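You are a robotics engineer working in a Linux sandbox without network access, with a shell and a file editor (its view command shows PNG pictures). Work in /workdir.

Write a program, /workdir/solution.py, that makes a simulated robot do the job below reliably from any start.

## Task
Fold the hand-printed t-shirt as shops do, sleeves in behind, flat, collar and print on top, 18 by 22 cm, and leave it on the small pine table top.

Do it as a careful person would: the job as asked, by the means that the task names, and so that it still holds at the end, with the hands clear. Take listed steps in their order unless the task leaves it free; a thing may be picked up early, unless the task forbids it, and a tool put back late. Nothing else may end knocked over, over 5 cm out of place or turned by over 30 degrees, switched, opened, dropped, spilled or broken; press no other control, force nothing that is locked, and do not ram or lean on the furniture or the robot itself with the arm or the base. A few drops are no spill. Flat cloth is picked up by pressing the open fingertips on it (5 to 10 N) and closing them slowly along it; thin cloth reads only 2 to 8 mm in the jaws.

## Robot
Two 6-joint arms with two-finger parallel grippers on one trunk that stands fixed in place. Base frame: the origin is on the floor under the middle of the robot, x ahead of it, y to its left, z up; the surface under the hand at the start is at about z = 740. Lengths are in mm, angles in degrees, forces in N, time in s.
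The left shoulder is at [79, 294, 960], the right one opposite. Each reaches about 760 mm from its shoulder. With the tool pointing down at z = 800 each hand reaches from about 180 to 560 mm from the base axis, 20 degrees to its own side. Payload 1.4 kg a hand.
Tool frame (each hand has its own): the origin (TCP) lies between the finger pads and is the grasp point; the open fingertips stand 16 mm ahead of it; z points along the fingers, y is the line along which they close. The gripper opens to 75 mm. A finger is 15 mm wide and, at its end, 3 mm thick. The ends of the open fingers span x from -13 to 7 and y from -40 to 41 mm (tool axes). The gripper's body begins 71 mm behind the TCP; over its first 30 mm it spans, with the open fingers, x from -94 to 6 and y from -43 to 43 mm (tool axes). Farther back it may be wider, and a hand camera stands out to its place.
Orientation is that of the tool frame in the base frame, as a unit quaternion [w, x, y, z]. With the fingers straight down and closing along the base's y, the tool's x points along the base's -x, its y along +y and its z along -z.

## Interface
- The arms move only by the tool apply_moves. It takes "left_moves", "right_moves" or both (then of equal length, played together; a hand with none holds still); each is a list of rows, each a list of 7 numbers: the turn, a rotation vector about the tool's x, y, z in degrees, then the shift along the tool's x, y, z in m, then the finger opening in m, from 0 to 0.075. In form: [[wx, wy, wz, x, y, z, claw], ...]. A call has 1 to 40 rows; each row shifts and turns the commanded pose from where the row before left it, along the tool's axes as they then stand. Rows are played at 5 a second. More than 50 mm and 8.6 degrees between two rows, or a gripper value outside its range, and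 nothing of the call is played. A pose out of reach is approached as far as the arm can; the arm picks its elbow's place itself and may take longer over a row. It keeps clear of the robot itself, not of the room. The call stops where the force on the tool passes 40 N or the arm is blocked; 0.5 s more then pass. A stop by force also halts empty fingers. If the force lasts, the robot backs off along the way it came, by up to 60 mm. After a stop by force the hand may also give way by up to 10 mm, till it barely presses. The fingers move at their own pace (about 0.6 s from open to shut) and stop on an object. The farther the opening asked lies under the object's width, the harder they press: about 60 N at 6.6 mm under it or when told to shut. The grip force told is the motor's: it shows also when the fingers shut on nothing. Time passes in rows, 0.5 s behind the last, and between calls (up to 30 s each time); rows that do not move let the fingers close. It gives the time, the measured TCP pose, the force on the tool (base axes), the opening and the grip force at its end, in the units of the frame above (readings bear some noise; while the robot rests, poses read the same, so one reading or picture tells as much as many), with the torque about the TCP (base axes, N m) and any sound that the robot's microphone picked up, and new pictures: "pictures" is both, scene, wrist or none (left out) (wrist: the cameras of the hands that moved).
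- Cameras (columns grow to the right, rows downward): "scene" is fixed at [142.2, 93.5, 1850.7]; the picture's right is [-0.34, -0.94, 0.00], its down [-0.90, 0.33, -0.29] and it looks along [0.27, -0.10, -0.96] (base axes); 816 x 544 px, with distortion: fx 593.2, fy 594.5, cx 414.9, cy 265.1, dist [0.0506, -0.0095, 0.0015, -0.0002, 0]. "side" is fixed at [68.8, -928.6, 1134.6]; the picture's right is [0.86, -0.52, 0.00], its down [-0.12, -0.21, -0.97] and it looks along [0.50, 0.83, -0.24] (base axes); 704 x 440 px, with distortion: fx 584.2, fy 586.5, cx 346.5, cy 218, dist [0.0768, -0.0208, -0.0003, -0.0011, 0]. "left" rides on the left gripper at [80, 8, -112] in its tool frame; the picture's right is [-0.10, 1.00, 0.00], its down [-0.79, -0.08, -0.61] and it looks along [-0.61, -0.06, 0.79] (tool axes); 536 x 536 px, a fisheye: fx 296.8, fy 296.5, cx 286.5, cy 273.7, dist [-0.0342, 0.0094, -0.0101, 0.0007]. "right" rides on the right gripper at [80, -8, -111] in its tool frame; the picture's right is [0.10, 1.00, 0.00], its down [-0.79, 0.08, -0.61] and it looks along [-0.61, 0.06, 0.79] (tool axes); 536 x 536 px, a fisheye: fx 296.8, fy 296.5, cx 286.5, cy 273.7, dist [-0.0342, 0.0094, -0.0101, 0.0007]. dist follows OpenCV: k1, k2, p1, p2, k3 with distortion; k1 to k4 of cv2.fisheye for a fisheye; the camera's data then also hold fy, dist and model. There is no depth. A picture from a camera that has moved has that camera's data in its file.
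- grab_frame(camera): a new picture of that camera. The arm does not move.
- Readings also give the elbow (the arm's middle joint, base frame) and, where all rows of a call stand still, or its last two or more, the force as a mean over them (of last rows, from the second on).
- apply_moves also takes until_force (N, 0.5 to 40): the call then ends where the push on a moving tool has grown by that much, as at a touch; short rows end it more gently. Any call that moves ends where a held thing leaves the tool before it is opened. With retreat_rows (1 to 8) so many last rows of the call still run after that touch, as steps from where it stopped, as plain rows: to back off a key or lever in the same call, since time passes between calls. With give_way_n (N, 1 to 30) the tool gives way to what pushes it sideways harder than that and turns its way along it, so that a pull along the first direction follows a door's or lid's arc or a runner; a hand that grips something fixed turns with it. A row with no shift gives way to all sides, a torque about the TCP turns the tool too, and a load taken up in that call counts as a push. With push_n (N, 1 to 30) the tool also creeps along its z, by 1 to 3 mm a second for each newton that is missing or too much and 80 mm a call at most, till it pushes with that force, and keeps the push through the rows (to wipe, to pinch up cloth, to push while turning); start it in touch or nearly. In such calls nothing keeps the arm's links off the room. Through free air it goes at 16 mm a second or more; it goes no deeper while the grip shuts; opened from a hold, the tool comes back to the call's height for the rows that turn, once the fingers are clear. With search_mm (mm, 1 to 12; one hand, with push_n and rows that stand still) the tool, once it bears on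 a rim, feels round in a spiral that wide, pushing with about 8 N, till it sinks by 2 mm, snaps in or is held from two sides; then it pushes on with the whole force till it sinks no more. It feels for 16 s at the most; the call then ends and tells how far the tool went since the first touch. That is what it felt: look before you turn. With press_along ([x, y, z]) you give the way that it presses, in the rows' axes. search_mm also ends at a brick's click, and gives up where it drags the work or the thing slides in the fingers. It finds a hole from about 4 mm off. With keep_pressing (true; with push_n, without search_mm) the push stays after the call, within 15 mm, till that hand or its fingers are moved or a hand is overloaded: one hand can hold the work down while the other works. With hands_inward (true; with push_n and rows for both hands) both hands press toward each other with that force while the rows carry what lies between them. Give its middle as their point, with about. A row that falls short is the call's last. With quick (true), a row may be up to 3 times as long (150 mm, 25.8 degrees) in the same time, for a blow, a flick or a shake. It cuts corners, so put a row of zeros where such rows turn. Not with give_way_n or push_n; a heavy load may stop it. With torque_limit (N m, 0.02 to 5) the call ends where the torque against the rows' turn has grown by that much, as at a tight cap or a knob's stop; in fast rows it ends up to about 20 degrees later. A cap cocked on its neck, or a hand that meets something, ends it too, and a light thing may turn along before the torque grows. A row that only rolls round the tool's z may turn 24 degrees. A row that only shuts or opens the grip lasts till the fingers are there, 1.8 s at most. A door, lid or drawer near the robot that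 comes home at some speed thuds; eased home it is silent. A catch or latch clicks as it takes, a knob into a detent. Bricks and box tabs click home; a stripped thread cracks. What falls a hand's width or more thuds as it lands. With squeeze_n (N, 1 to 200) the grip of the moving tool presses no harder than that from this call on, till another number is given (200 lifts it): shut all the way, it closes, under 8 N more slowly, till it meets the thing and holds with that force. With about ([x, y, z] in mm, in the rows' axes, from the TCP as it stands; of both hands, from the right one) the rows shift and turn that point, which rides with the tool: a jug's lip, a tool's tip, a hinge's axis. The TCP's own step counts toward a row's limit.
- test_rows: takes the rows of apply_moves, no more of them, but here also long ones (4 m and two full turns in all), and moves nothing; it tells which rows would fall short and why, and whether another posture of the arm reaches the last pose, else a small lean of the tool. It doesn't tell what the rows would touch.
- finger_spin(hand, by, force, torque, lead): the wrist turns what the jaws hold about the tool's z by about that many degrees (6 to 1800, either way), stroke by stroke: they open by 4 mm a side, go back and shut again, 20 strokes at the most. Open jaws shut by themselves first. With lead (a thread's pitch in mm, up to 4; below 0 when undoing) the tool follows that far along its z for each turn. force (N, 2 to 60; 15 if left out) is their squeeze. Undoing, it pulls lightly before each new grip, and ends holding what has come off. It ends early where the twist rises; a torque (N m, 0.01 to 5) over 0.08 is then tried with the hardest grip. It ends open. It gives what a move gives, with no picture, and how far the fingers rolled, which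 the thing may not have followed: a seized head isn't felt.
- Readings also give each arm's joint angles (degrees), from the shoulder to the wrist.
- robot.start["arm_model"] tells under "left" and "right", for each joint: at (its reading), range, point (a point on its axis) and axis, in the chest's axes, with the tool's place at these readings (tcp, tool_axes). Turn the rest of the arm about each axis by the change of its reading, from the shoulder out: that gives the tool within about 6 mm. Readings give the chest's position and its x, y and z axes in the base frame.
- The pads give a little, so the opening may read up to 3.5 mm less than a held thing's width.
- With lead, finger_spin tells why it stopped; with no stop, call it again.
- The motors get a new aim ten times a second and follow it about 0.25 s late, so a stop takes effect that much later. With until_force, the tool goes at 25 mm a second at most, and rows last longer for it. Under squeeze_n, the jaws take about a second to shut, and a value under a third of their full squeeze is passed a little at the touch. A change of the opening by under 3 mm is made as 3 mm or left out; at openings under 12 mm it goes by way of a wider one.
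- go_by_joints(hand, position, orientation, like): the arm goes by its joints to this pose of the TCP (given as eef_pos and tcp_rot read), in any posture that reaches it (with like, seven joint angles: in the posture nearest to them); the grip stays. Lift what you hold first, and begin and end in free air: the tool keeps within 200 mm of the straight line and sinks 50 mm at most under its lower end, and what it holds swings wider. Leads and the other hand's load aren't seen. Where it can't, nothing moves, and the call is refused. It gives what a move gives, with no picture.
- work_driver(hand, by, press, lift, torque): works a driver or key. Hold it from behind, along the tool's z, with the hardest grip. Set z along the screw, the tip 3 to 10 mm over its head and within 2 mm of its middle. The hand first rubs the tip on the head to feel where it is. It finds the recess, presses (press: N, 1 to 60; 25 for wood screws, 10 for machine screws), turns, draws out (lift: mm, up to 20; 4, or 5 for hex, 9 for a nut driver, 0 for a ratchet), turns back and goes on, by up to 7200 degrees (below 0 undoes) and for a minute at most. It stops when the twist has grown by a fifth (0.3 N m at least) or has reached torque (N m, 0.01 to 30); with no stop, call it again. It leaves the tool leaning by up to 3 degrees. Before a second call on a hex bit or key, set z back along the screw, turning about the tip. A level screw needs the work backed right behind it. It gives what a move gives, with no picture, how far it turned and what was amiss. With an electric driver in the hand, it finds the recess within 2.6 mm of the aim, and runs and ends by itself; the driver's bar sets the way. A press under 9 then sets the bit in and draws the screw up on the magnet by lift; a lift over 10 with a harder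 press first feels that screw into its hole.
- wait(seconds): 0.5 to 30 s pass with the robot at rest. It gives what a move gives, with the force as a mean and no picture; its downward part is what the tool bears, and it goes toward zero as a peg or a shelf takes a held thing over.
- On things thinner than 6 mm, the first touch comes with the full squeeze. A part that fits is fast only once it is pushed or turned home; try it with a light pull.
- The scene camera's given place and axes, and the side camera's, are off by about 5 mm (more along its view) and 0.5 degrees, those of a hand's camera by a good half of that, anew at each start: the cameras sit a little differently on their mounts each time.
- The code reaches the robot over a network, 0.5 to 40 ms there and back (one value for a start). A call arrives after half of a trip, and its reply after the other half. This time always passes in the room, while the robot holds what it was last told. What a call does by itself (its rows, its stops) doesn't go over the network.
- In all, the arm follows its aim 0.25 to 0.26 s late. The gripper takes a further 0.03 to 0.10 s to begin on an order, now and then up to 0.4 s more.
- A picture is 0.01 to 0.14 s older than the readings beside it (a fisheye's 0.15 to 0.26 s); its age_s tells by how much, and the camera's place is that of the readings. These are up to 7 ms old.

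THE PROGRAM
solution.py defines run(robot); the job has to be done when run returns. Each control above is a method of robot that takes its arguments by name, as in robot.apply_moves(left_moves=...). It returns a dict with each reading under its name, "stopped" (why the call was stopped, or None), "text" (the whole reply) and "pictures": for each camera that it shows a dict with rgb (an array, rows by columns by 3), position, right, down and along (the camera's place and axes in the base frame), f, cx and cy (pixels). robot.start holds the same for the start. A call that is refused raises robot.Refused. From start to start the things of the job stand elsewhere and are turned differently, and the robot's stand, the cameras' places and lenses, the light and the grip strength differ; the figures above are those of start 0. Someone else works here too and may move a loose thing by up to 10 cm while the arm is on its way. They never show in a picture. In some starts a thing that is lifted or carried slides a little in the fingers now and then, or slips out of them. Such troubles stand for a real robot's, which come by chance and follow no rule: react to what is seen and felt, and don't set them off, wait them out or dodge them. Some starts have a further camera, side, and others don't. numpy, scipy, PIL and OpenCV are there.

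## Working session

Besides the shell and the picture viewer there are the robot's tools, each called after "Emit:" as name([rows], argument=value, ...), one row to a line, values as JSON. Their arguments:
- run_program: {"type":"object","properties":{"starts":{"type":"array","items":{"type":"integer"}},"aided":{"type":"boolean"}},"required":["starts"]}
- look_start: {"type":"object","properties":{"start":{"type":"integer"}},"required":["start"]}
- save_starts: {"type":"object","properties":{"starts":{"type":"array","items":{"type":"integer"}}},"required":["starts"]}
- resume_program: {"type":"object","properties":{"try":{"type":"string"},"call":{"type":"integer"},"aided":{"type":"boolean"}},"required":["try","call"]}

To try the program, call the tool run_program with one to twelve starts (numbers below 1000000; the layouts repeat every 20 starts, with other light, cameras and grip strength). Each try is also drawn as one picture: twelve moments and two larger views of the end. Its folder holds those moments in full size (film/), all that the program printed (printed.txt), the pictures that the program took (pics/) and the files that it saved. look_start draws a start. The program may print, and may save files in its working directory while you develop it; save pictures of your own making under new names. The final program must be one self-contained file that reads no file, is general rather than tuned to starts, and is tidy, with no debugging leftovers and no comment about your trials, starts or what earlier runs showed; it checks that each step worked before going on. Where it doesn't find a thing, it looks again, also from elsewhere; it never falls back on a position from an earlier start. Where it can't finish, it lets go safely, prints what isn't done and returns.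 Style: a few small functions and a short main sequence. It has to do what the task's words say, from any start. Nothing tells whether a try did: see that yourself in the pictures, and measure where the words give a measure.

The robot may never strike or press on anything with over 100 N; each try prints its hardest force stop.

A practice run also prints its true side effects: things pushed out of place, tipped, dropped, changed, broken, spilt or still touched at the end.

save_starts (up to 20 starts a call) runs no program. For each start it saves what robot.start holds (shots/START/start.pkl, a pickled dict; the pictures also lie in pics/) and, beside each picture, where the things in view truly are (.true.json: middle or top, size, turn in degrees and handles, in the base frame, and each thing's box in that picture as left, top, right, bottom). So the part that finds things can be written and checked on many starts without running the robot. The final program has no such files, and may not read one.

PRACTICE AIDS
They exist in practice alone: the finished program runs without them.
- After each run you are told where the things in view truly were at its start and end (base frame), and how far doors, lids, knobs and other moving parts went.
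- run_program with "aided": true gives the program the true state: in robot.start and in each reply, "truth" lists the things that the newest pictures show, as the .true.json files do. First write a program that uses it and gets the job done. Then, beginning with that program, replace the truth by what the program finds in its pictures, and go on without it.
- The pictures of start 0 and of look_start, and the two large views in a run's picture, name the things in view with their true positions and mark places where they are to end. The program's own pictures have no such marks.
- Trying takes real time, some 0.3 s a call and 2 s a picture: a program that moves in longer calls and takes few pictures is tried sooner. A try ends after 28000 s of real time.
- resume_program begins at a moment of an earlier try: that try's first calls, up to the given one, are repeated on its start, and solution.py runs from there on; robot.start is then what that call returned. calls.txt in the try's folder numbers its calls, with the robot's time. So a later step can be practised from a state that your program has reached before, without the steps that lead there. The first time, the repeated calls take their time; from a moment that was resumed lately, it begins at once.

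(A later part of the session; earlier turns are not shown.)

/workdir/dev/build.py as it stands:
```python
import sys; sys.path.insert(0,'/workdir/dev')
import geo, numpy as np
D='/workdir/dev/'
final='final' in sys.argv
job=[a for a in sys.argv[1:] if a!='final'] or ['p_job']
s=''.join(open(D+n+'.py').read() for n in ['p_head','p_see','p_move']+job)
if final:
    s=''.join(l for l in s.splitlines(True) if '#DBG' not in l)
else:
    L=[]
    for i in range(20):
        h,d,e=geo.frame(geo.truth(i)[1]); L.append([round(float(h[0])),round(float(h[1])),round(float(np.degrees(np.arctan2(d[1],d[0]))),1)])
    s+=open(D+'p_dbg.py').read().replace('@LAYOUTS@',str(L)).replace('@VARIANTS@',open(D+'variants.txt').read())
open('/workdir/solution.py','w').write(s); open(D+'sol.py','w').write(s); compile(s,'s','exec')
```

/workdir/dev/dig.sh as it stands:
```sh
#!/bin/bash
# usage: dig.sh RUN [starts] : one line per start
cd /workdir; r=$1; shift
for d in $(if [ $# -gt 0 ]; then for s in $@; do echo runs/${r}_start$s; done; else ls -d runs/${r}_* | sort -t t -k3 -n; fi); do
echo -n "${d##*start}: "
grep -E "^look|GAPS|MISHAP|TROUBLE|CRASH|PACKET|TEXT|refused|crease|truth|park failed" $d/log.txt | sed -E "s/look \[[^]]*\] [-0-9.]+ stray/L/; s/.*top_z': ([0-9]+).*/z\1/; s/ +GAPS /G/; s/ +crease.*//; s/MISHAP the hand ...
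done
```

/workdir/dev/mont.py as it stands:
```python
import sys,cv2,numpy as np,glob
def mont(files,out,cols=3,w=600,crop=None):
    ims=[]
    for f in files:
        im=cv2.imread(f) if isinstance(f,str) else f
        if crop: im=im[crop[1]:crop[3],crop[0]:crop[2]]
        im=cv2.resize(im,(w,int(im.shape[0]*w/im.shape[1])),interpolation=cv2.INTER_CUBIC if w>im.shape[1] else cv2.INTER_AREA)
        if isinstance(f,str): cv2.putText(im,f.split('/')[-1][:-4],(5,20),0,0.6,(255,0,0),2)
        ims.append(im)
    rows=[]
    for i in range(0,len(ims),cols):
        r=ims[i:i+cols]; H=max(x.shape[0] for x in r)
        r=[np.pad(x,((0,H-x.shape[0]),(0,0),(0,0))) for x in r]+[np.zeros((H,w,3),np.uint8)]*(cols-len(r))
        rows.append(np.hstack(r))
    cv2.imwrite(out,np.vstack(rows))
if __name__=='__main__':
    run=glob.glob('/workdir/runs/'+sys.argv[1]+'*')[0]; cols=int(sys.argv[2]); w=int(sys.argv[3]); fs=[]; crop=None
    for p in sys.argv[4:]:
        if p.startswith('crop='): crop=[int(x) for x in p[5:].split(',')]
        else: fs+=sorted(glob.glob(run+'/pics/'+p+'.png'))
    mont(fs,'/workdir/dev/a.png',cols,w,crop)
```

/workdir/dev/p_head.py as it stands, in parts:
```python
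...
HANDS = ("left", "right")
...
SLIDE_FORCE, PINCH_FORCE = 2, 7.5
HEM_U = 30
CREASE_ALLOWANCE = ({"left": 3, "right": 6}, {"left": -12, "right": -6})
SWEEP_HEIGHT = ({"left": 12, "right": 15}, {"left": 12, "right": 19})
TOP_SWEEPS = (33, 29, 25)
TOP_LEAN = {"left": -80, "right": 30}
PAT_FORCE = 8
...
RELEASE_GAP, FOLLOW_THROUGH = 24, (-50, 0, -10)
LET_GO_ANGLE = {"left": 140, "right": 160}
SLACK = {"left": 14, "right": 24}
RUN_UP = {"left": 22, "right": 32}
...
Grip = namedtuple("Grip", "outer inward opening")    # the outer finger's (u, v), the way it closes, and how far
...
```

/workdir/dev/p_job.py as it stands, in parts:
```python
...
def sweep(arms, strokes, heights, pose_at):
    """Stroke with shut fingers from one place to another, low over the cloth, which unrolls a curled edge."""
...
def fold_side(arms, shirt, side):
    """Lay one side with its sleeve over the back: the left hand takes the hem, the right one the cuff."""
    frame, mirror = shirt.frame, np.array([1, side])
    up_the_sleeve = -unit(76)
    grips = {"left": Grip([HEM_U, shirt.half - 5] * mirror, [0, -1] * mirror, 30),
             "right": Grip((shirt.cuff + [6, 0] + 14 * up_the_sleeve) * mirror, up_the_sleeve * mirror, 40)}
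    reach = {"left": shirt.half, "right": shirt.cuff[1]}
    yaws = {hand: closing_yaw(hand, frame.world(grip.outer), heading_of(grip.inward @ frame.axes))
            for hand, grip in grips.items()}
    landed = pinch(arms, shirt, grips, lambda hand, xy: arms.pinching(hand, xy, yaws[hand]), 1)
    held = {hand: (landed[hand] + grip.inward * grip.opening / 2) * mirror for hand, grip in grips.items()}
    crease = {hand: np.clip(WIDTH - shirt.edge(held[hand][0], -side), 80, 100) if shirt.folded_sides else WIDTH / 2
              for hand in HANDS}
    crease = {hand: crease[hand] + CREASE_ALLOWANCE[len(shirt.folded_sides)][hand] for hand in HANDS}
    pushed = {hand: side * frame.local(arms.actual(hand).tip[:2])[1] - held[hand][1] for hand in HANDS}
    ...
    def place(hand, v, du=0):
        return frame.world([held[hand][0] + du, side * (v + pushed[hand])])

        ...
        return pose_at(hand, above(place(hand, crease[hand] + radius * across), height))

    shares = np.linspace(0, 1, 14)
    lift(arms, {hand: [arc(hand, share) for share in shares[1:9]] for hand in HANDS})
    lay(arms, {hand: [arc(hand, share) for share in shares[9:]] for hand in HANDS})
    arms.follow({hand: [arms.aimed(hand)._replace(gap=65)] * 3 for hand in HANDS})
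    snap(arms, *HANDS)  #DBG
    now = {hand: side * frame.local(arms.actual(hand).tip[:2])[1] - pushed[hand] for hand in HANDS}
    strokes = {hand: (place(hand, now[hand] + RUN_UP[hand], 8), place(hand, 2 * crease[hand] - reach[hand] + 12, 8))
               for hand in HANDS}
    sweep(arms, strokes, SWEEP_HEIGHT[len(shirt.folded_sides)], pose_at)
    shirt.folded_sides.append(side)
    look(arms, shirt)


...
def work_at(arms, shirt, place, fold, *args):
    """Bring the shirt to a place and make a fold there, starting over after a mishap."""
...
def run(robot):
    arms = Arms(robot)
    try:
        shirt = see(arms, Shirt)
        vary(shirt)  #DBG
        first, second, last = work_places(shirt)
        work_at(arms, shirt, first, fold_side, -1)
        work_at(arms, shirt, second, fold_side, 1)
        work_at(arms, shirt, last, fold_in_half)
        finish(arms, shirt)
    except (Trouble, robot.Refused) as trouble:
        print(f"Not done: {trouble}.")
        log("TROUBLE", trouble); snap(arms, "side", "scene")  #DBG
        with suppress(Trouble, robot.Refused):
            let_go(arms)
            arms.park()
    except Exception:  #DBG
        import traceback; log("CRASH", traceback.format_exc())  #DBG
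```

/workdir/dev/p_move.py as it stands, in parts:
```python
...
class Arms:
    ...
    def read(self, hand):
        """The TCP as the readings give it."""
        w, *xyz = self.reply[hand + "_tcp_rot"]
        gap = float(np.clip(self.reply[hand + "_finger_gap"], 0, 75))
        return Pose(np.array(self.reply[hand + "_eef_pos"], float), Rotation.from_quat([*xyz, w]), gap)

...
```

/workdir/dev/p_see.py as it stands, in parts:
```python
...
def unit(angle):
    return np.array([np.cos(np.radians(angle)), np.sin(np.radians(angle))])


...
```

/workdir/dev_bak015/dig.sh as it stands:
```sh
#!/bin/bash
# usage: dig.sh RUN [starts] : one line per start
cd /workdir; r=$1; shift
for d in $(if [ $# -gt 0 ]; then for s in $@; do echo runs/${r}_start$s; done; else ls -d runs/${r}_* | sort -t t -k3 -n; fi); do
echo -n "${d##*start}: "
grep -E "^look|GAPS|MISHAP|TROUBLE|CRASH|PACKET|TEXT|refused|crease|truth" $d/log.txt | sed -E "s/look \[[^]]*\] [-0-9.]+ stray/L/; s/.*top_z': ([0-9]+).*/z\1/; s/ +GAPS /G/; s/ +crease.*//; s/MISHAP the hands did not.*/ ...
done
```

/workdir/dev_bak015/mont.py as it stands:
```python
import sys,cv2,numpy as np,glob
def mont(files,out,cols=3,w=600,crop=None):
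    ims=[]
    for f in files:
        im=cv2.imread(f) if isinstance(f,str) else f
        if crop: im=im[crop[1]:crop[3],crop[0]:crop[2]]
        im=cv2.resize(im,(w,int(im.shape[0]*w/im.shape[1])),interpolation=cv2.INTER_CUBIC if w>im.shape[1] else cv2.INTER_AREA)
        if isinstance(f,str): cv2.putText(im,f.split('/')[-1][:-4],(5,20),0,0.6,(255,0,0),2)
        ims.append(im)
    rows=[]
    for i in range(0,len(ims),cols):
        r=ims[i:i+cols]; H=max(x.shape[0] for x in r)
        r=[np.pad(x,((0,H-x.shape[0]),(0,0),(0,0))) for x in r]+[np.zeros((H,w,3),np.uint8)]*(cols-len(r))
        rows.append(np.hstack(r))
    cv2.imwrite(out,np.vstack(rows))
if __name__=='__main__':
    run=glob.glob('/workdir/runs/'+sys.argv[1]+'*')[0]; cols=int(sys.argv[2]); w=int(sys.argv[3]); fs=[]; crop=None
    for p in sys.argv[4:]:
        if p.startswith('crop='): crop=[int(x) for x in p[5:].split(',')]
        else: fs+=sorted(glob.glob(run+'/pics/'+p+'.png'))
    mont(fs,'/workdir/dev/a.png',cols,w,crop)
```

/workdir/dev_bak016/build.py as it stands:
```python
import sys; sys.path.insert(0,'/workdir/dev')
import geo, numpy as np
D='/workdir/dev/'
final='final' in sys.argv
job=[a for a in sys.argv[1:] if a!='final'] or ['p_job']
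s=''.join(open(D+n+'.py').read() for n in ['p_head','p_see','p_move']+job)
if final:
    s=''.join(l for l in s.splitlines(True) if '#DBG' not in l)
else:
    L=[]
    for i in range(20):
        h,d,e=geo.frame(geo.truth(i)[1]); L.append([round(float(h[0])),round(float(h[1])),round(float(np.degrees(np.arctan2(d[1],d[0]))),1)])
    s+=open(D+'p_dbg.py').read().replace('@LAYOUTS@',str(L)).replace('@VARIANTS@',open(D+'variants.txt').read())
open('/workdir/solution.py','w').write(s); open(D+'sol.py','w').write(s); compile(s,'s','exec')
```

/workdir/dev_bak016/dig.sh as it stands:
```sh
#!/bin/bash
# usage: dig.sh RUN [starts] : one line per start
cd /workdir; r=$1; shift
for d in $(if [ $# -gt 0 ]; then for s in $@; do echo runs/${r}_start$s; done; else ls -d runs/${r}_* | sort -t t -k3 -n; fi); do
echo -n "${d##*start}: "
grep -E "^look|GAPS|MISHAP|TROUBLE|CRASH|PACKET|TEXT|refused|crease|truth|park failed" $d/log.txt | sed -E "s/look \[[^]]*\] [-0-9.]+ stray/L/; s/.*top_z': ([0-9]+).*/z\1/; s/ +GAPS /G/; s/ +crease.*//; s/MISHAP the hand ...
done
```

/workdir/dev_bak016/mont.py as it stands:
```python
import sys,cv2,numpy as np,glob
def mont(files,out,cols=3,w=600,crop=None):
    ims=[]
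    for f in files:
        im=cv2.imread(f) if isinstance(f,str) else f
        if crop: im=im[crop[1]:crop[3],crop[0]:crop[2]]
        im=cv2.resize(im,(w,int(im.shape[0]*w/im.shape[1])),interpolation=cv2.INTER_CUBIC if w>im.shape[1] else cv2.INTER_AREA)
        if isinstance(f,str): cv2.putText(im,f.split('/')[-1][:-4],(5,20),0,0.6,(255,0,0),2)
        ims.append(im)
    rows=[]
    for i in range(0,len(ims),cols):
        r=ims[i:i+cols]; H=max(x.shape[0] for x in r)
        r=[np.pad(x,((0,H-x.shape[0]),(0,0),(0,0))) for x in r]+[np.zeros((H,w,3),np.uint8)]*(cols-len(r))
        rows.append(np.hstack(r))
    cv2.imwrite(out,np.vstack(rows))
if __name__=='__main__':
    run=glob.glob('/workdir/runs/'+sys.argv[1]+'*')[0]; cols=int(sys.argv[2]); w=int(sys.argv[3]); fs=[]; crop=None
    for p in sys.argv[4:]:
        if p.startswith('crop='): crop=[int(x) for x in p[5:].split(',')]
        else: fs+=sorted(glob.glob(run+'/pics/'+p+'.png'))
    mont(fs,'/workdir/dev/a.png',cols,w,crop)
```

View /workdir/dev/a.png

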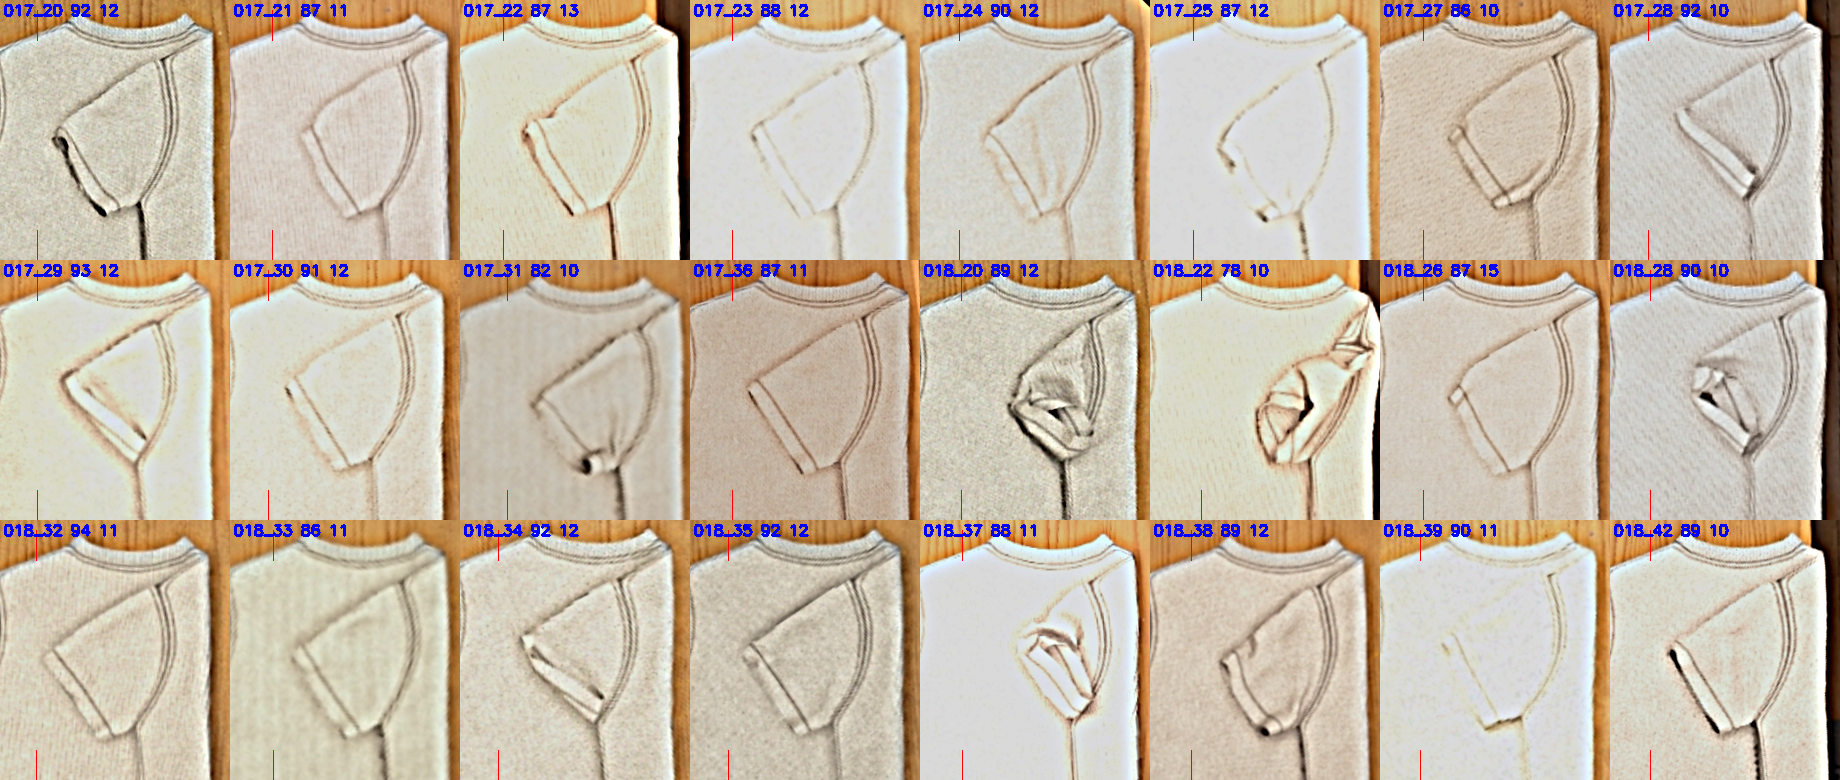

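```bash
cd /workdir && python3 - <<'EOF'
import sys,glob,re; sys.path.insert(0,'dev')
from mont import mont
import cv2
ims=[]
S=['018_start20','018_start22','018_start28','018_start37','017_start29','017_start20','018_start33']
for i in (4,5,6):
  for s in S:
    f=sorted(glob.glob(f'runs/{s}/pics/*_right.png'))[i]
    im=cv2.imread(f)[70:430,110:450]; g=cv2.GaussianBlur(im,(0,0),7); im=cv2.addWeighted(im,2.0,g,-1.1,0)
    cv2.putText(im,s+' '+f[-13:-10],(3,15),0,0.5,(255,0,0),2); ims.append(im)
for s in S:
    im=cv2.imread(sorted(glob.glob(f'runs/{s}/view_1_*.png'))[0])[20:280,160:406]; g=cv2.GaussianBlur(im,(0,0),7); ims.append(cv2.addWeighted(im,2.4,g,-1.55,0))
mont(ims,'dev/a.png',7,270)
EOF
for d in runs/017_* runs/018_*; do echo -n "${d##*/} "; grep -E "sweepz" $d/log.txt | sed -n 1,5p | sed -E 's/ +sweepz \[ *[-0-9.]+ +//; s/\.[0-9]? *\]/ /g' | tr -d '\n'; grep "miss right" $d/log.txt | sed -n 1p | sed 's/ *miss right//'; done
```

```text
017_start20 25 14 12 15 11  [-2.2  4.3  1.5] stretch 235.5 tilt 1.9
017_start21 25 15 12 16 15  [-0.1 -0.8  0.6] stretch 242.2 tilt 0.5
017_start22 28 13 12 17 15  [-1.5  5.6  3.8] stretch 273.5 tilt 1.5
017_start23 26 15 13 16 17  [0.4 4.5 5.9] stretch 241.3 tilt 1.3
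017_start24 25 14 14 13 16  [-0.6  2.5  7. ] stretch 268.9 tilt 0.2
017_start25 26 15 12 14 10  [0.8 3.2 4. ] stretch 272.9 tilt 0.9
017_start27 26 15 14 14 14  [-0.1 -0.4 -2.6] stretch 258.5 tilt 0.3
017_start28 28 14 13 12 18  [ 0.  -0.8  2.7] stretch 269.2 tilt 1.2
017_start29 25 15 12 14 15  [-1.2 -1.2  7.2] stretch 243.6 tilt 0.2
017_start30 26 13 14 15 15  [ 0.3 -2.6  3.3] stretch 245.1 tilt 1.2
017_start31 26 14 12 16 6  [1.5 2.1 3.6] stretch 273.2 tilt 0.9
017_start36 24 15 13 15 13  [ 1.1 -1.7  0.6] stretch 271.4 tilt 0.5
018_start20 25 15 12 15 14  [-2.   4.4  1.7] stretch 233.0 tilt 1.6
018_start22 29 13 11 16 16  [-1.5  5.4  3.2] stretch 272.7 tilt 1.3
018_start26 25 15 12 17 12  [-1.7  5.7 10.6] stretch 258.5 tilt 2.1
018_start28 27 13 13 13 16  [ 0.2 -0.3  2. ] stretch 274.1 tilt 1.2
018_start32 25 15 14 16 14  [-1.1  5.4 10.2] stretch 271.4 tilt 1.5
018_start33 23 14 12 16 15  [ 1.9 -2.1 10.7] stretch 258.0 tilt 0.5
018_start34 25 15 14 15 16  [ 4.   6.5 13.9] stretch 242.4 tilt 2.0
018_start35 26 14 13 15 15  [ 0.3 -0.9  4. ] stretch 246.8 tilt 0.1
018_start37 26 15 13 15 10  [2.5 6.7 9.3] stretch 270.8 tilt 1.8
018_start38 26 15 12 15 16  [ 0.6 -2.2  4.2] stretch 237.5 tilt 1.2
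018_start39 26 13 14 15 15  [-3.5 -0.4  4.4] stretch 238.5 tilt 0.5
018_start42 27 14 11 15 13  [0.4 1.7 2.7] stretch 273.3 tilt 1.5
```

View /workdir/dev/a.png

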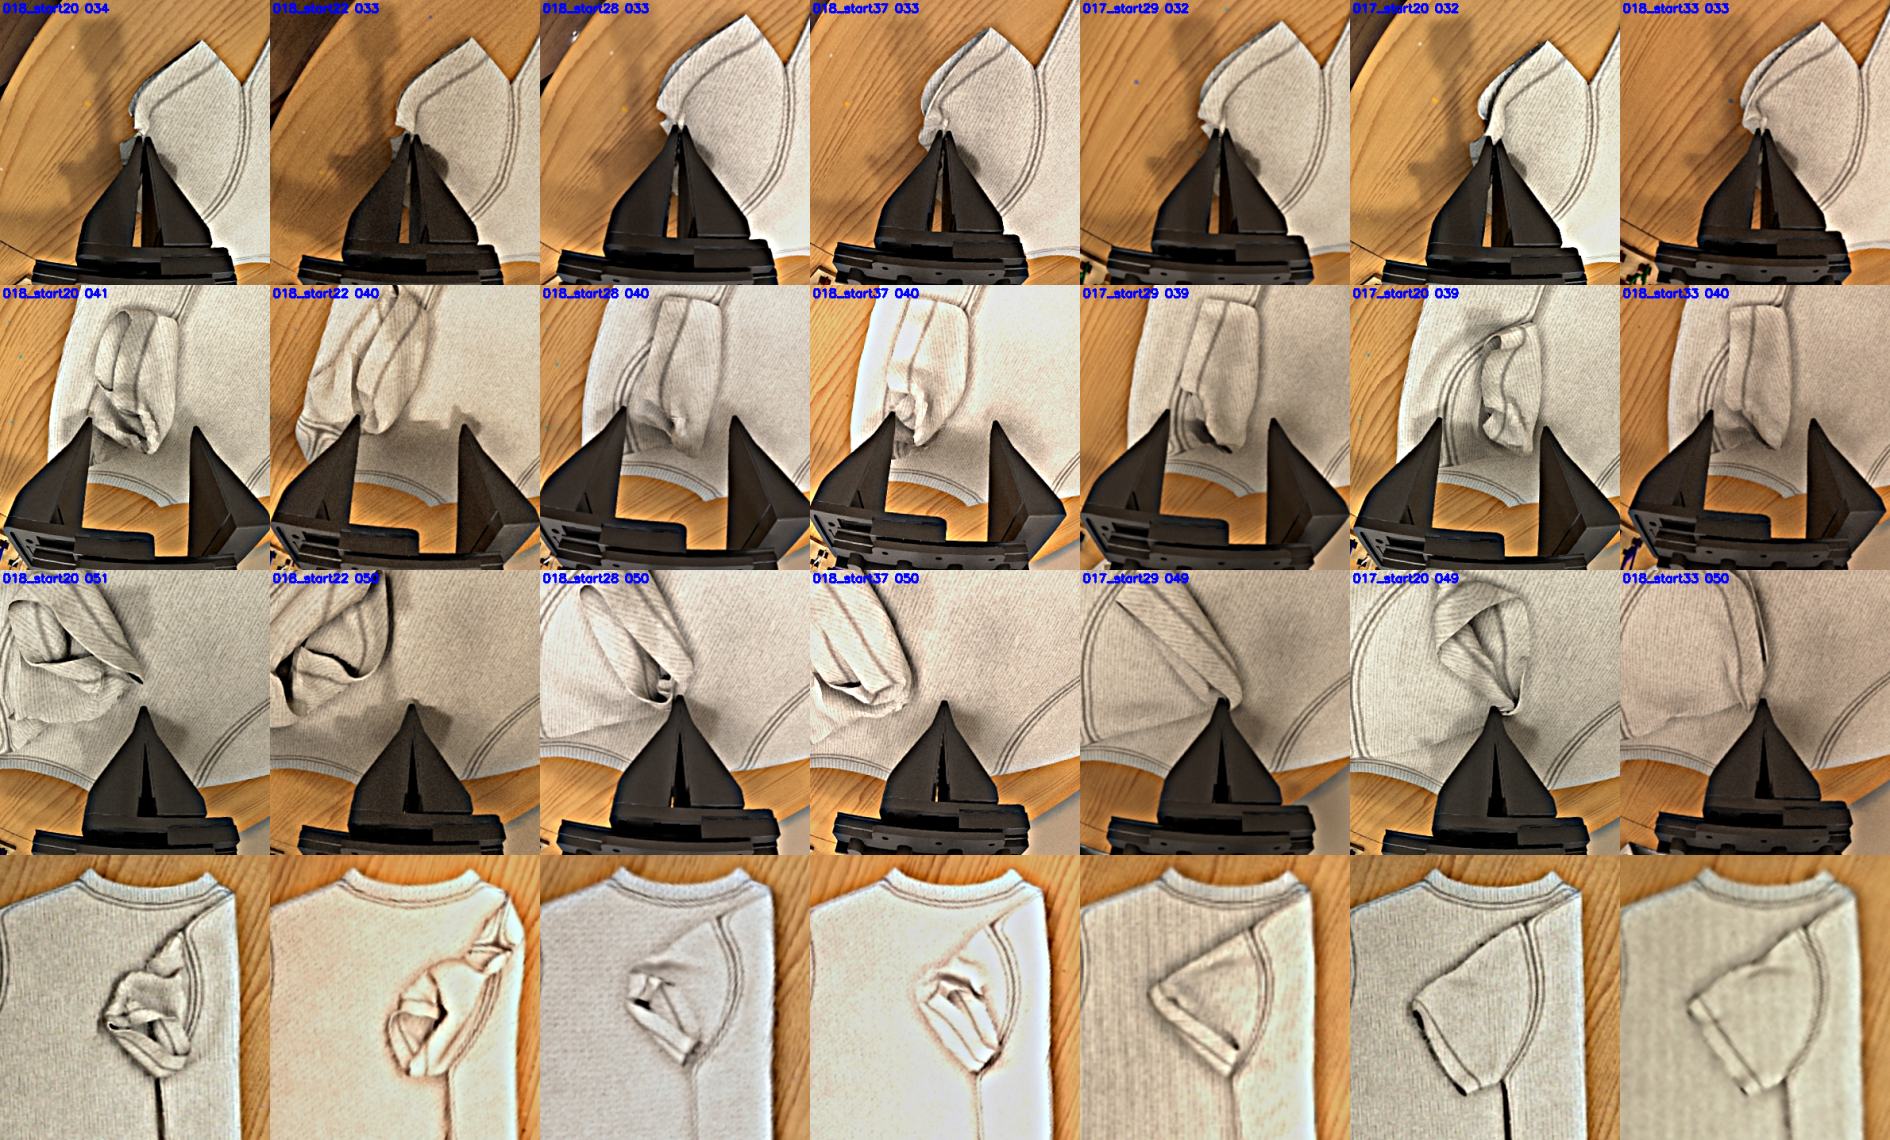

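```bash
cd /workdir && python3 - <<'EOF'
def sub(f, a, b):
    s=open(f).read(); assert s.count(a)==1,(f,a,s.count(a))
    open(f,'w').write(s.replace(a,b))
M='dev/p_move.py'; J='dev/p_job.py'; H='dev/p_head.py'; S='dev/p_see.py'
sub(J,'''    up_the_sleeve = -unit(76)
''','''    up_the_sleeve, cuff = -unit(76), shirt.cuff - CUFF_SHIFT * unit(32)
''')
sub(J,'Grip((shirt.cuff + [6, 0] + 14','Grip((cuff + [6, 0] + 14')
sub(J,'"right": shirt.cuff[1]}','"right": cuff[1]}')
sub(J,'''    strokes = {hand: (place(hand, now[hand] + RUN_UP[hand], 8), place(hand, 2 * crease[hand] - reach[hand] + 12, 8))
               for hand in HANDS}
    sweep(arms, strokes, SWEEP_HEIGHT[len(shirt.folded_sides)], pose_at)
''','''    for line in SWEEP_LINES:
        strokes = {hand: (place(hand, now[hand] + RUN_UP[hand], line[hand]),
                          place(hand, 2 * crease[hand] - reach[hand] + 12, line[hand])) for hand in HANDS}
        sweep(arms, strokes, SWEEP_HEIGHT[len(shirt.folded_sides)], pose_at)
''')
sub(J,'''        work_at(arms, shirt, last, fold_in_half)
''','''        if SIDES_ONLY: return  #DBG
        work_at(arms, shirt, last, fold_in_half)
''')
sub(H,'HEM_U = 30\n','HEM_U = 30\nCUFF_SHIFT = 0\nSWEEP_LINES = ({"left": 8, "right": 8},)\nSIDES_ONLY = False  #DBG\n')
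g1={'SIDES_ONLY':1,'CUFF_SHIFT':40,'SWEEP_LINES':({'left':8,'right':0},)}
g2={**g1,'SLACK':{'left':14,'right':12},'LET_GO_ANGLE':{'left':140,'right':166},'CREASE_ALLOWANCE':({'left':3,'right':11},{'left':-12,'right':-1})}
g3={'SIDES_ONLY':1,'SWEEP_LINES':({'left':8,'right':-28},{'left':8,'right':8})}
V={}
for k in (0,4,9,13): V[k]=g1
for k in (2,5,14,19): V[k]=g2
for k in (8,17,1,10): V[k]=g3
open('dev/variants.txt','w').write(repr(V))
EOF
python3 dev/build.py
```

```text
(no output)
```

Emit:
run_program(starts=[20,24,29,33,22,25,34,39,28,37,21,30], aided=true)

```text
start 20: the program ran to its end; ended at 112 s after 91 calls; force stops 0; side effects: none; picture: runs/019_start20/film.png
truly, at the start (base frame, mm): small pine table top top [520.0, -39.0, 740.0], turned -90.0 degrees; hand-printed t-shirt middle [479.0, -14.0, 742.0], its own corners (two of the hem, then the upper outer ends) [[226.0, -145.0, 742.0], [274.0, 184.0, 742.0], [629.0, 219.0, 743.0], [556.0, -280.0, 743.0]], the middle of its top edge [680.0, -43.0, 742.0], 100% lying open
truly, at the end (base frame, mm): small pine table top top [520.0, -39.0, 740.0], turned -90.0 degrees; hand-printed t-shirt middle [327.0, -112.0, 748.0], its own corners (two of the hem, then the upper outer ends) [[303.0, 117.0, 759.0], [344.0, 111.0, 762.0], [330.0, -190.0, 778.0], [297.0, -193.0, 757.0]], the middle of its top edge [331.0, -314.0, 742.0], 50% lying open; red boat layer middle [345.0, -550.0, 791.0], turned -90.0 degrees; green dune layer middle [388.0, -549.0, 791.0], turned -90.0 degrees; yellow sky layer middle [429.0, -550.0, 791.0], turned -90.0 degrees; blue wave layer middle [471.0, -550.0, 791.0], turned -90.0 degrees; layer stand middle [450.0, -550.0, 751.0],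 turned -90.0 degrees; white window layer middle [511.0, -549.0, 791.0], turned -90.0 degrees; tunnel card plinth middle [425.0, -739.0, 750.0], turned -90.0 degrees; purple cliff layer middle [555.0, -549.0, 791.0], turned -90.0 degrees

start 24: the program ran to its end; ended at 108 s after 90 calls; force stops 0; side effects: none; picture: runs/019_start24/film.png
truly, at the start (base frame, mm): small pine table top top [520.0, -89.0, 740.0], turned -90.0 degrees; hand-printed t-shirt middle [511.0, -146.0, 742.0], its own corners (two of the hem, then the upper outer ends) [[304.0, -342.0, 742.0], [259.0, -12.0, 742.0], [591.0, 119.0, 743.0], [658.0, -381.0, 742.0]], the middle of its top edge [712.0, -119.0, 742.0], 100% lying open
truly, at the end (base frame, mm): small pine table top top [520.0, -89.0, 740.0], turned -90.0 degrees; hand-printed t-shirt middle [325.0, -114.0, 748.0], its own corners (two of the hem, then the upper outer ends) [[307.0, 107.0, 758.0], [326.0, 100.0, 758.0], [300.0, -200.0, 775.0], [351.0, -192.0, 748.0]], the middle of its top edge [315.0, -315.0, 742.0], 49% lying open; red boat layer middle [345.0, -600.0, 791.0], turned -90.0 degrees; green dune layer middle [388.0, -599.0, 791.0], turned -90.0 degrees; yellow sky layer middle [429.0, -600.0, 791.0], turned -90.0 degrees; blue wave layer middle [471.0, -600.0, 791.0], turned -90.0 degrees; layer stand middle [450.0, -600.0, 751.0], turned -90.0 degrees; white window layer middle [511.0, -599.0, 791.0], turned -90.0 degrees; purple cliff layer middle [555.0, -599.0, 791.0], turned -90.0 degrees; tunnel card plinth middle [425.0, -789.0, 750.0], turned -90.0 degrees

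start 29: the program ran to its end; ended at 107 s after 90 calls; force stops 0; side effects: none; picture: runs/019_start29/film.png
truly, at the start (base frame, mm): small pine table top top [420.0, -39.0, 740.0], turned -90.0 degrees; hand-printed t-shirt middle [437.0, -2.0, 742.0], its own corners (two of the hem, then the upper outer ends) [[195.0, -152.0, 742.0], [218.0, 180.0, 742.0], [569.0, 242.0, 743.0], [534.0, -262.0, 743.0]], the middle of its top edge [639.0, -16.0, 742.0], 100% lying open
truly, at the end (base frame, mm): small pine table top top [420.0, -39.0, 740.0], turned -90.0 degrees; hand-printed t-shirt middle [327.0, -128.0, 747.0], its own corners (two of the hem, then the upper outer ends) [[300.0, 97.0, 758.0], [334.0, 91.0, 758.0], [304.0, -212.0, 761.0], [327.0, -216.0, 757.0]], the middle of its top edge [328.0, -329.0, 742.0], 51% lying open; red boat layer middle [245.0, -549.0, 791.0], turned -90.0 degrees; green dune layer middle [289.0, -549.0, 791.0], turned -90.0 degrees; yellow sky layer middle [329.0, -549.0, 791.0], turned -90.0 degrees; blue wave layer middle [371.0, -549.0, 791.0], turned -90.0 degrees; layer stand middle [350.0, -549.0, 751.0], turned -90.0 degrees; white window layer middle [411.0, -549.0, 791.0], turned -90.0 degrees; purple cliff layer middle [455.0, -549.0, 791.0], turned -90.0 degrees; tunnel card plinth middle [325.0, -739.0, 750.0], turned -90.0 degrees

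start 33: the program ran to its end; ended at 109 s after 92 calls; force stops 0; side effects: none; picture: runs/019_start33/film.png
truly, at the start (base frame, mm): small pine table top top [470.0, -89.0, 740.0], turned -90.0 degrees; hand-printed t-shirt middle [496.0, -114.0, 742.0], its own corners (two of the hem, then the upper outer ends) [[301.0, -322.0, 742.0], [237.0, 5.0, 742.0], [560.0, 156.0, 743.0], [657.0, -339.0, 743.0]], the middle of its top edge [695.0, -74.0, 742.0], 100% lying open
truly, at the end (base frame, mm): small pine table top top [470.0, -89.0, 740.0], turned -90.0 degrees; hand-printed t-shirt middle [319.0, -118.0, 747.0], its own corners (two of the hem, then the upper outer ends) [[291.0, 112.0, 756.0], [316.0, 95.0, 758.0], [303.0, -196.0, 777.0], [371.0, -213.0, 751.0]], the middle of its top edge [312.0, -317.0, 742.0], 51% lying open; red boat layer middle [295.0, -600.0, 791.0], turned -90.0 degrees; green dune layer middle [338.0, -599.0, 791.0], turned -90.0 degrees; yellow sky layer middle [379.0, -600.0, 791.0], turned -90.0 degrees; blue wave layer middle [421.0, -600.0, 791.0], turned -90.0 degrees; layer stand middle [400.0, -600.0, 751.0], turned -90.0 degrees; white window layer middle [461.0, -599.0, 791.0], turned -90.0 degrees; purple cliff layer middle [505.0, -599.0, 791.0], turned -90.0 degrees; tunnel card plinth middle [375.0, -789.0, 750.0], turned -90.0 degrees

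start 22: the program ran to its end; ended at 107 s after 91 calls; force stops 0; side effects: none; picture: runs/019_start22/film.png
truly, at the start (base frame, mm): small pine table top top [570.0, -189.0, 740.0], turned -90.0 degrees; hand-printed t-shirt middle [563.0, -212.0, 742.0], its own corners (two of the hem, then the upper outer ends) [[349.0, -401.0, 742.0], [316.0, -69.0, 742.0], [653.0, 50.0, 743.0], [702.0, -452.0, 743.0]], the middle of its top edge [765.0, -193.0, 742.0], 100% lying open
truly, at the end (base frame, mm): small pine table top top [570.0, -189.0, 740.0], turned -90.0 degrees; hand-printed t-shirt middle [341.0, -111.0, 748.0], its own corners (two of the hem, then the upper outer ends) [[313.0, 108.0, 756.0], [349.0, 107.0, 763.0], [357.0, -186.0, 776.0], [316.0, -158.0, 761.0]], the middle of its top edge [348.0, -312.0, 742.0], 51% lying open; red boat layer middle [395.0, -700.0, 791.0], turned -90.0 degrees; green dune layer middle [438.0, -699.0, 791.0], turned -90.0 degrees; yellow sky layer middle [479.0, -700.0, 791.0], turned -90.0 degrees; blue wave layer middle [521.0, -700.0, 791.0], turned -90.0 degrees; layer stand middle [500.0, -700.0, 751.0], turned -90.0 degrees; white window layer middle [561.0, -699.0, 791.0], turned -90.0 degrees

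start 25: the program ran to its end; ended at 109 s after 90 calls; force stops 0; side effects: none; picture: runs/019_start25/film.png
truly, at the start (base frame, mm): small pine table top top [470.0, -39.0, 740.0], turned -90.0 degrees; hand-printed t-shirt middle [474.0, -1.0, 742.0], its own corners (two of the hem, then the upper outer ends) [[281.0, -211.0, 742.0], [214.0, 115.0, 742.0], [534.0, 269.0, 743.0], [638.0, -225.0, 743.0]], the middle of its top edge [673.0, 40.0, 742.0], 100% lying open
truly, at the end (base frame, mm): small pine table top top [470.0, -39.0, 740.0], turned -90.0 degrees; hand-printed t-shirt middle [339.0, -109.0, 748.0], its own corners (two of the hem, then the upper outer ends) [[309.0, 106.0, 757.0], [392.0, 114.0, 755.0], [355.0, -183.0, 784.0], [312.0, -209.0, 767.0]], the middle of its top edge [354.0, -310.0, 742.0], 49% lying open; red boat layer middle [295.0, -550.0, 791.0], turned -90.0 degrees; green dune layer middle [338.0, -549.0, 791.0], turned -90.0 degrees; yellow sky layer middle [379.0, -550.0, 791.0], turned -90.0 degrees; blue wave layer middle [421.0, -550.0, 791.0], turned -90.0 degrees; layer stand middle [400.0, -550.0, 751.0], turned -90.0 degrees; white window layer middle [461.0, -549.0, 791.0], turned -90.0 degrees; tunnel card plinth middle [375.0, -739.0, 750.0], turned -90.0 degrees; purple cliff layer middle [505.0, -549.0, 791.0], turned -90.0 degrees

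start 34: the program ran to its end; ended at 107 s after 90 calls; force stops 0; side effects: none; picture: runs/019_start34/film.png
truly, at the start (base frame, mm): small pine table top top [470.0, -39.0, 740.0], turned -90.0 degrees; hand-printed t-shirt middle [475.0, -9.0, 742.0], its own corners (two of the hem, then the upper outer ends) [[295.0, -231.0, 742.0], [208.0, 91.0, 742.0], [519.0, 264.0, 743.0], [652.0, -223.0, 743.0]], the middle of its top edge [671.0, 44.0, 742.0], 100% lying open
truly, at the end (base frame, mm): small pine table top top [470.0, -39.0, 740.0], turned -90.0 degrees; hand-printed t-shirt middle [327.0, -115.0, 748.0], its own corners (two of the hem, then the upper outer ends) [[295.0, 111.0, 757.0], [319.0, 101.0, 757.0], [336.0, -213.0, 773.0], [366.0, -171.0, 752.0]], the middle of its top edge [330.0, -317.0, 742.0], 50% lying open; red boat layer middle [295.0, -550.0, 791.0], turned -90.0 degrees; green dune layer middle [338.0, -549.0, 791.0], turned -90.0 degrees; yellow sky layer middle [379.0, -550.0, 791.0], turned -90.0 degrees; blue wave layer middle [421.0, -550.0, 791.0], turned -90.0 degrees; layer stand middle [400.0, -550.0, 751.0], turned -90.0 degrees; white window layer middle [461.0, -549.0, 791.0], turned -90.0 degrees; purple cliff layer middle [505.0, -549.0, 791.0], turned -90.0 degrees; tunnel card plinth middle [375.0, -739.0, 750.0], turned -90.0 degrees

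start 39: the program ran to its end; ended at 111 s after 93 calls; force stops 0; side effects: none; picture: runs/019_start39/film.png
truly, at the start (base frame, mm): small pine table top top [420.0, -139.0, 740.0], turned -90.0 degrees; hand-printed t-shirt middle [440.0, -186.0, 742.0], its own corners (two of the hem, then the upper outer ends) [[171.0, -282.0, 742.0], [263.0, 38.0, 742.0], [620.0, 25.0, 743.0], [481.0, -460.0, 743.0]], the middle of its top edge [635.0, -242.0, 742.0], 100% lying open
truly, at the end (base frame, mm): small pine table top top [420.0, -139.0, 740.0], turned -90.0 degrees; hand-printed t-shirt middle [332.0, -115.0, 748.0], its own corners (two of the hem, then the upper outer ends) [[305.0, 113.0, 756.0], [329.0, 99.0, 760.0], [341.0, -200.0, 782.0], [295.0, -178.0, 759.0]], the middle of its top edge [328.0, -315.0, 742.0], 49% lying open; red boat layer middle [245.0, -650.0, 791.0], turned -90.0 degrees; green dune layer middle [288.0, -649.0, 791.0], turned -90.0 degrees; yellow sky layer middle [329.0, -650.0, 791.0], turned -90.0 degrees; blue wave layer middle [371.0, -650.0, 791.0], turned -90.0 degrees; layer stand middle [350.0, -650.0, 751.0], turned -90.0 degrees; white window layer middle [411.0, -649.0, 791.0], turned -90.0 degrees; purple cliff layer middle [455.0, -649.0, 791.0], turned -90.0 degrees; tunnel card plinth middle [325.0, -839.0, 750.0], turned -90.0 degrees

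start 28: the program ran to its end; ended at 125 s after 111 calls; force stops 0; side effects: none; picture: runs/019_start28/film.png
truly, at the start (base frame, mm): small pine table top top [570.0, -139.0, 740.0], turned -90.0 degrees; hand-printed t-shirt middle [557.0, -195.0, 742.0], its own corners (two of the hem, then the upper outer ends) [[336.0, -375.0, 742.0], [316.0, -43.0, 742.0], [656.0, 64.0, 743.0], [687.0, -439.0, 743.0]], the middle of its top edge [760.0, -182.0, 742.0], 100% lying open; red boat layer middle [395.0, -650.0, 791.0], turned -90.0 degrees; green dune layer middle [438.0, -649.0, 791.0], turned -90.0 degrees; yellow sky layer middle [479.0, -650.0, 791.0], turned -90.0 degrees; blue wave layer middle [521.0, -650.0, 791.0], turned -90.0 degrees
truly, at the end (base frame, mm): small pine table top top [570.0, -139.0, 740.0], turned -90.0 degrees; hand-printed t-shirt middle [348.0, -110.0, 747.0], its own corners (two of the hem, then the upper outer ends) [[325.0, 111.0, 758.0], [360.0, 109.0, 758.0], [294.0, -214.0, 752.0], [416.0, -218.0, 748.0]], the middle of its top edge [348.0, -310.0, 742.0], 50% lying open; red boat layer middle [395.0, -650.0, 791.0], turned -90.0 degrees; green dune layer middle [438.0, -649.0, 791.0], turned -90.0 degrees; yellow sky layer middle [479.0, -650.0, 791.0], turned -90.0 degrees; blue wave layer middle [521.0, -650.0, 791.0], turned -90.0 degrees; layer stand middle [500.0, -650.0, 751.0], turned -90.0 degrees; white window layer middle [561.0, -649.0, 791.0], turned -90.0 degrees

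start 37: the program ran to its end; ended at 130 s after 112 calls; force stops 0; side effects: none; picture: runs/019_start37/film.png
truly, at the start (base frame, mm): small pine table top top [520.0, -89.0, 740.0], turned -90.0 degrees; hand-printed t-shirt middle [515.0, -79.0, 742.0], its own corners (two of the hem, then the upper outer ends) [[336.0, -301.0, 742.0], [247.0, 20.0, 742.0], [559.0, 194.0, 743.0], [693.0, -292.0, 743.0]], the middle of its top edge [710.0, -25.0, 742.0], 100% lying open
truly, at the end (base frame, mm): small pine table top top [520.0, -89.0, 740.0], turned -90.0 degrees; hand-printed t-shirt middle [335.0, -120.0, 748.0], its own corners (two of the hem, then the upper outer ends) [[331.0, 99.0, 749.0], [327.0, 81.0, 755.0], [276.0, -212.0, 753.0], [393.0, -226.0, 747.0]], the middle of its top edge [336.0, -321.0, 742.0], 49% lying open; red boat layer middle [345.0, -600.0, 791.0], turned -90.0 degrees; green dune layer middle [388.0, -599.0, 791.0], turned -90.0 degrees; yellow sky layer middle [429.0, -600.0, 791.0], turned -90.0 degrees; blue wave layer middle [471.0, -600.0, 791.0], turned -90.0 degrees; layer stand middle [450.0, -600.0, 751.0], turned -90.0 degrees; white window layer middle [511.0, -599.0, 791.0], turned -90.0 degrees; purple cliff layer middle [555.0, -599.0, 791.0], turned -90.0 degrees; tunnel card plinth middle [425.0, -789.0, 750.0], turned -90.0 degrees

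start 21: the program ran to its end; ended at 126 s after 113 calls; force stops 0; side effects: none; picture: runs/019_start21/film.png
truly, at the start (base frame, mm): small pine table top top [470.0, -139.0, 740.0], turned -90.0 degrees; hand-printed t-shirt middle [438.0, -157.0, 742.0], its own corners (two of the hem, then the upper outer ends) [[210.0, -327.0, 742.0], [204.0, 6.0, 742.0], [549.0, 97.0, 742.0], [557.0, -407.0, 742.0]], the middle of its top edge [641.0, -153.0, 742.0], 100% lying open
truly, at the end (base frame, mm): small pine table top top [470.0, -139.0, 740.0], turned -90.0 degrees; hand-printed t-shirt middle [323.0, -114.0, 747.0], its own corners (two of the hem, then the upper outer ends) [[304.0, 104.0, 757.0], [323.0, 102.0, 757.0], [269.0, -215.0, 761.0], [370.0, -212.0, 753.0]], the middle of its top edge [330.0, -315.0, 742.0], 51% lying open; red boat layer middle [295.0, -650.0, 791.0], turned -90.0 degrees; green dune layer middle [338.0, -649.0, 791.0], turned -90.0 degrees; yellow sky layer middle [379.0, -650.0, 791.0], turned -90.0 degrees; blue wave layer middle [421.0, -650.0, 791.0], turned -90.0 degrees; layer stand middle [400.0, -650.0, 751.0], turned -90.0 degrees; white window layer middle [461.0, -649.0, 791.0], turned -90.0 degrees; purple cliff layer middle [505.0, -649.0, 791.0], turned -90.0 degrees; tunnel card plinth middle [375.0, -839.0, 750.0], turned -90.0 degrees

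start 30: the program ran to its end; ended at 129 s after 112 calls; force stops 0; side effects: none; picture: runs/019_start30/film.png
truly, at the start (base frame, mm): small pine table top top [470.0, -89.0, 740.0], turned -90.0 degrees; hand-printed t-shirt middle [493.0, -71.0, 742.0], its own corners (two of the hem, then the upper outer ends) [[270.0, -248.0, 742.0], [254.0, 85.0, 742.0], [596.0, 187.0, 743.0], [620.0, -317.0, 743.0]], the middle of its top edge [696.0, -61.0, 742.0], 100% lying open
truly, at the end (base frame, mm): small pine table top top [470.0, -89.0, 740.0], turned -90.0 degrees; hand-printed t-shirt middle [338.0, -128.0, 747.0], its own corners (two of the hem, then the upper outer ends) [[329.0, 94.0, 757.0], [343.0, 79.0, 772.0], [288.0, -228.0, 758.0], [398.0, -230.0, 752.0]], the middle of its top edge [331.0, -328.0, 742.0], 51% lying open; red boat layer middle [295.0, -599.0, 791.0], turned -90.0 degrees; green dune layer middle [339.0, -599.0, 791.0], turned -90.0 degrees; yellow sky layer middle [379.0, -599.0, 791.0], turned -90.0 degrees; blue wave layer middle [421.0, -599.0, 791.0], turned -90.0 degrees; layer stand middle [400.0, -599.0, 751.0], turned -90.0 degrees; white window layer middle [461.0, -599.0, 791.0], turned -90.0 degrees; purple cliff layer middle [505.0, -599.0, 791.0], turned -90.0 degrees; tunnel card plinth middle [375.0, -789.0, 750.0], turned -90.0 degrees
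```

```bash
cd /workdir && cat > dev/t16.py <<'EOF'
import sys,glob,re; sys.path.insert(0,'/workdir/dev')
from mont import mont
import cv2
run=sys.argv[1]; S=sys.argv[2].split(','); ims=[]
for tag,i in (('1',0),('2',-1)):
  for s in S:
    d=f'/workdir/runs/{run}_start{s}'
    fs=sorted(glob.glob(d+f'/view_{tag}_*.png')); im=cv2.imread(fs[i])[20:(280 if tag=='1' else 500),185:395]; g=cv2.GaussianBlur(im,(0,0),7); im=cv2.addWeighted(im,2.4,g,-1.55,0)
    cv2.putText(im,s,(3,15),0,0.6,(255,0,0),2); ims.append(im)
mont(ims,'/workdir/dev/a.png',len(S),min(210,1900//len(S)))
EOF
python3 dev/t16.py 019 20,24,29,33,22,25,34,39,28,37,21,30; bash dev/dig.sh 019 28 37 21 30
```

```text
28: L 3.9  G[3 2.4]  L 3 [75 81 82 81 80] L 2 [81 81 81 82 83] G[2 3.0]  L 11 [158 174 180 180 175] 

37: L 9.5  G[5 2.4]  L 8 [71 81 86 85 84] L 4 [80 83 86 85 85] G[3 2.9]  L 15 [123 165 180 178 172] 

21: L 5.9  G[4 2.8]  L 5 [79 91 92 91 90] L 3 [84 90 91 91 90] G[4 2.5]  L 6 [162 179 180 176 169] 

30: L 4.8  G[2 2.3]  L 5 [71 77 81 81 80] L 2 [81 80 81 82 82] G[2 3.0]  L 10 [151 169 181 177 173] 
```

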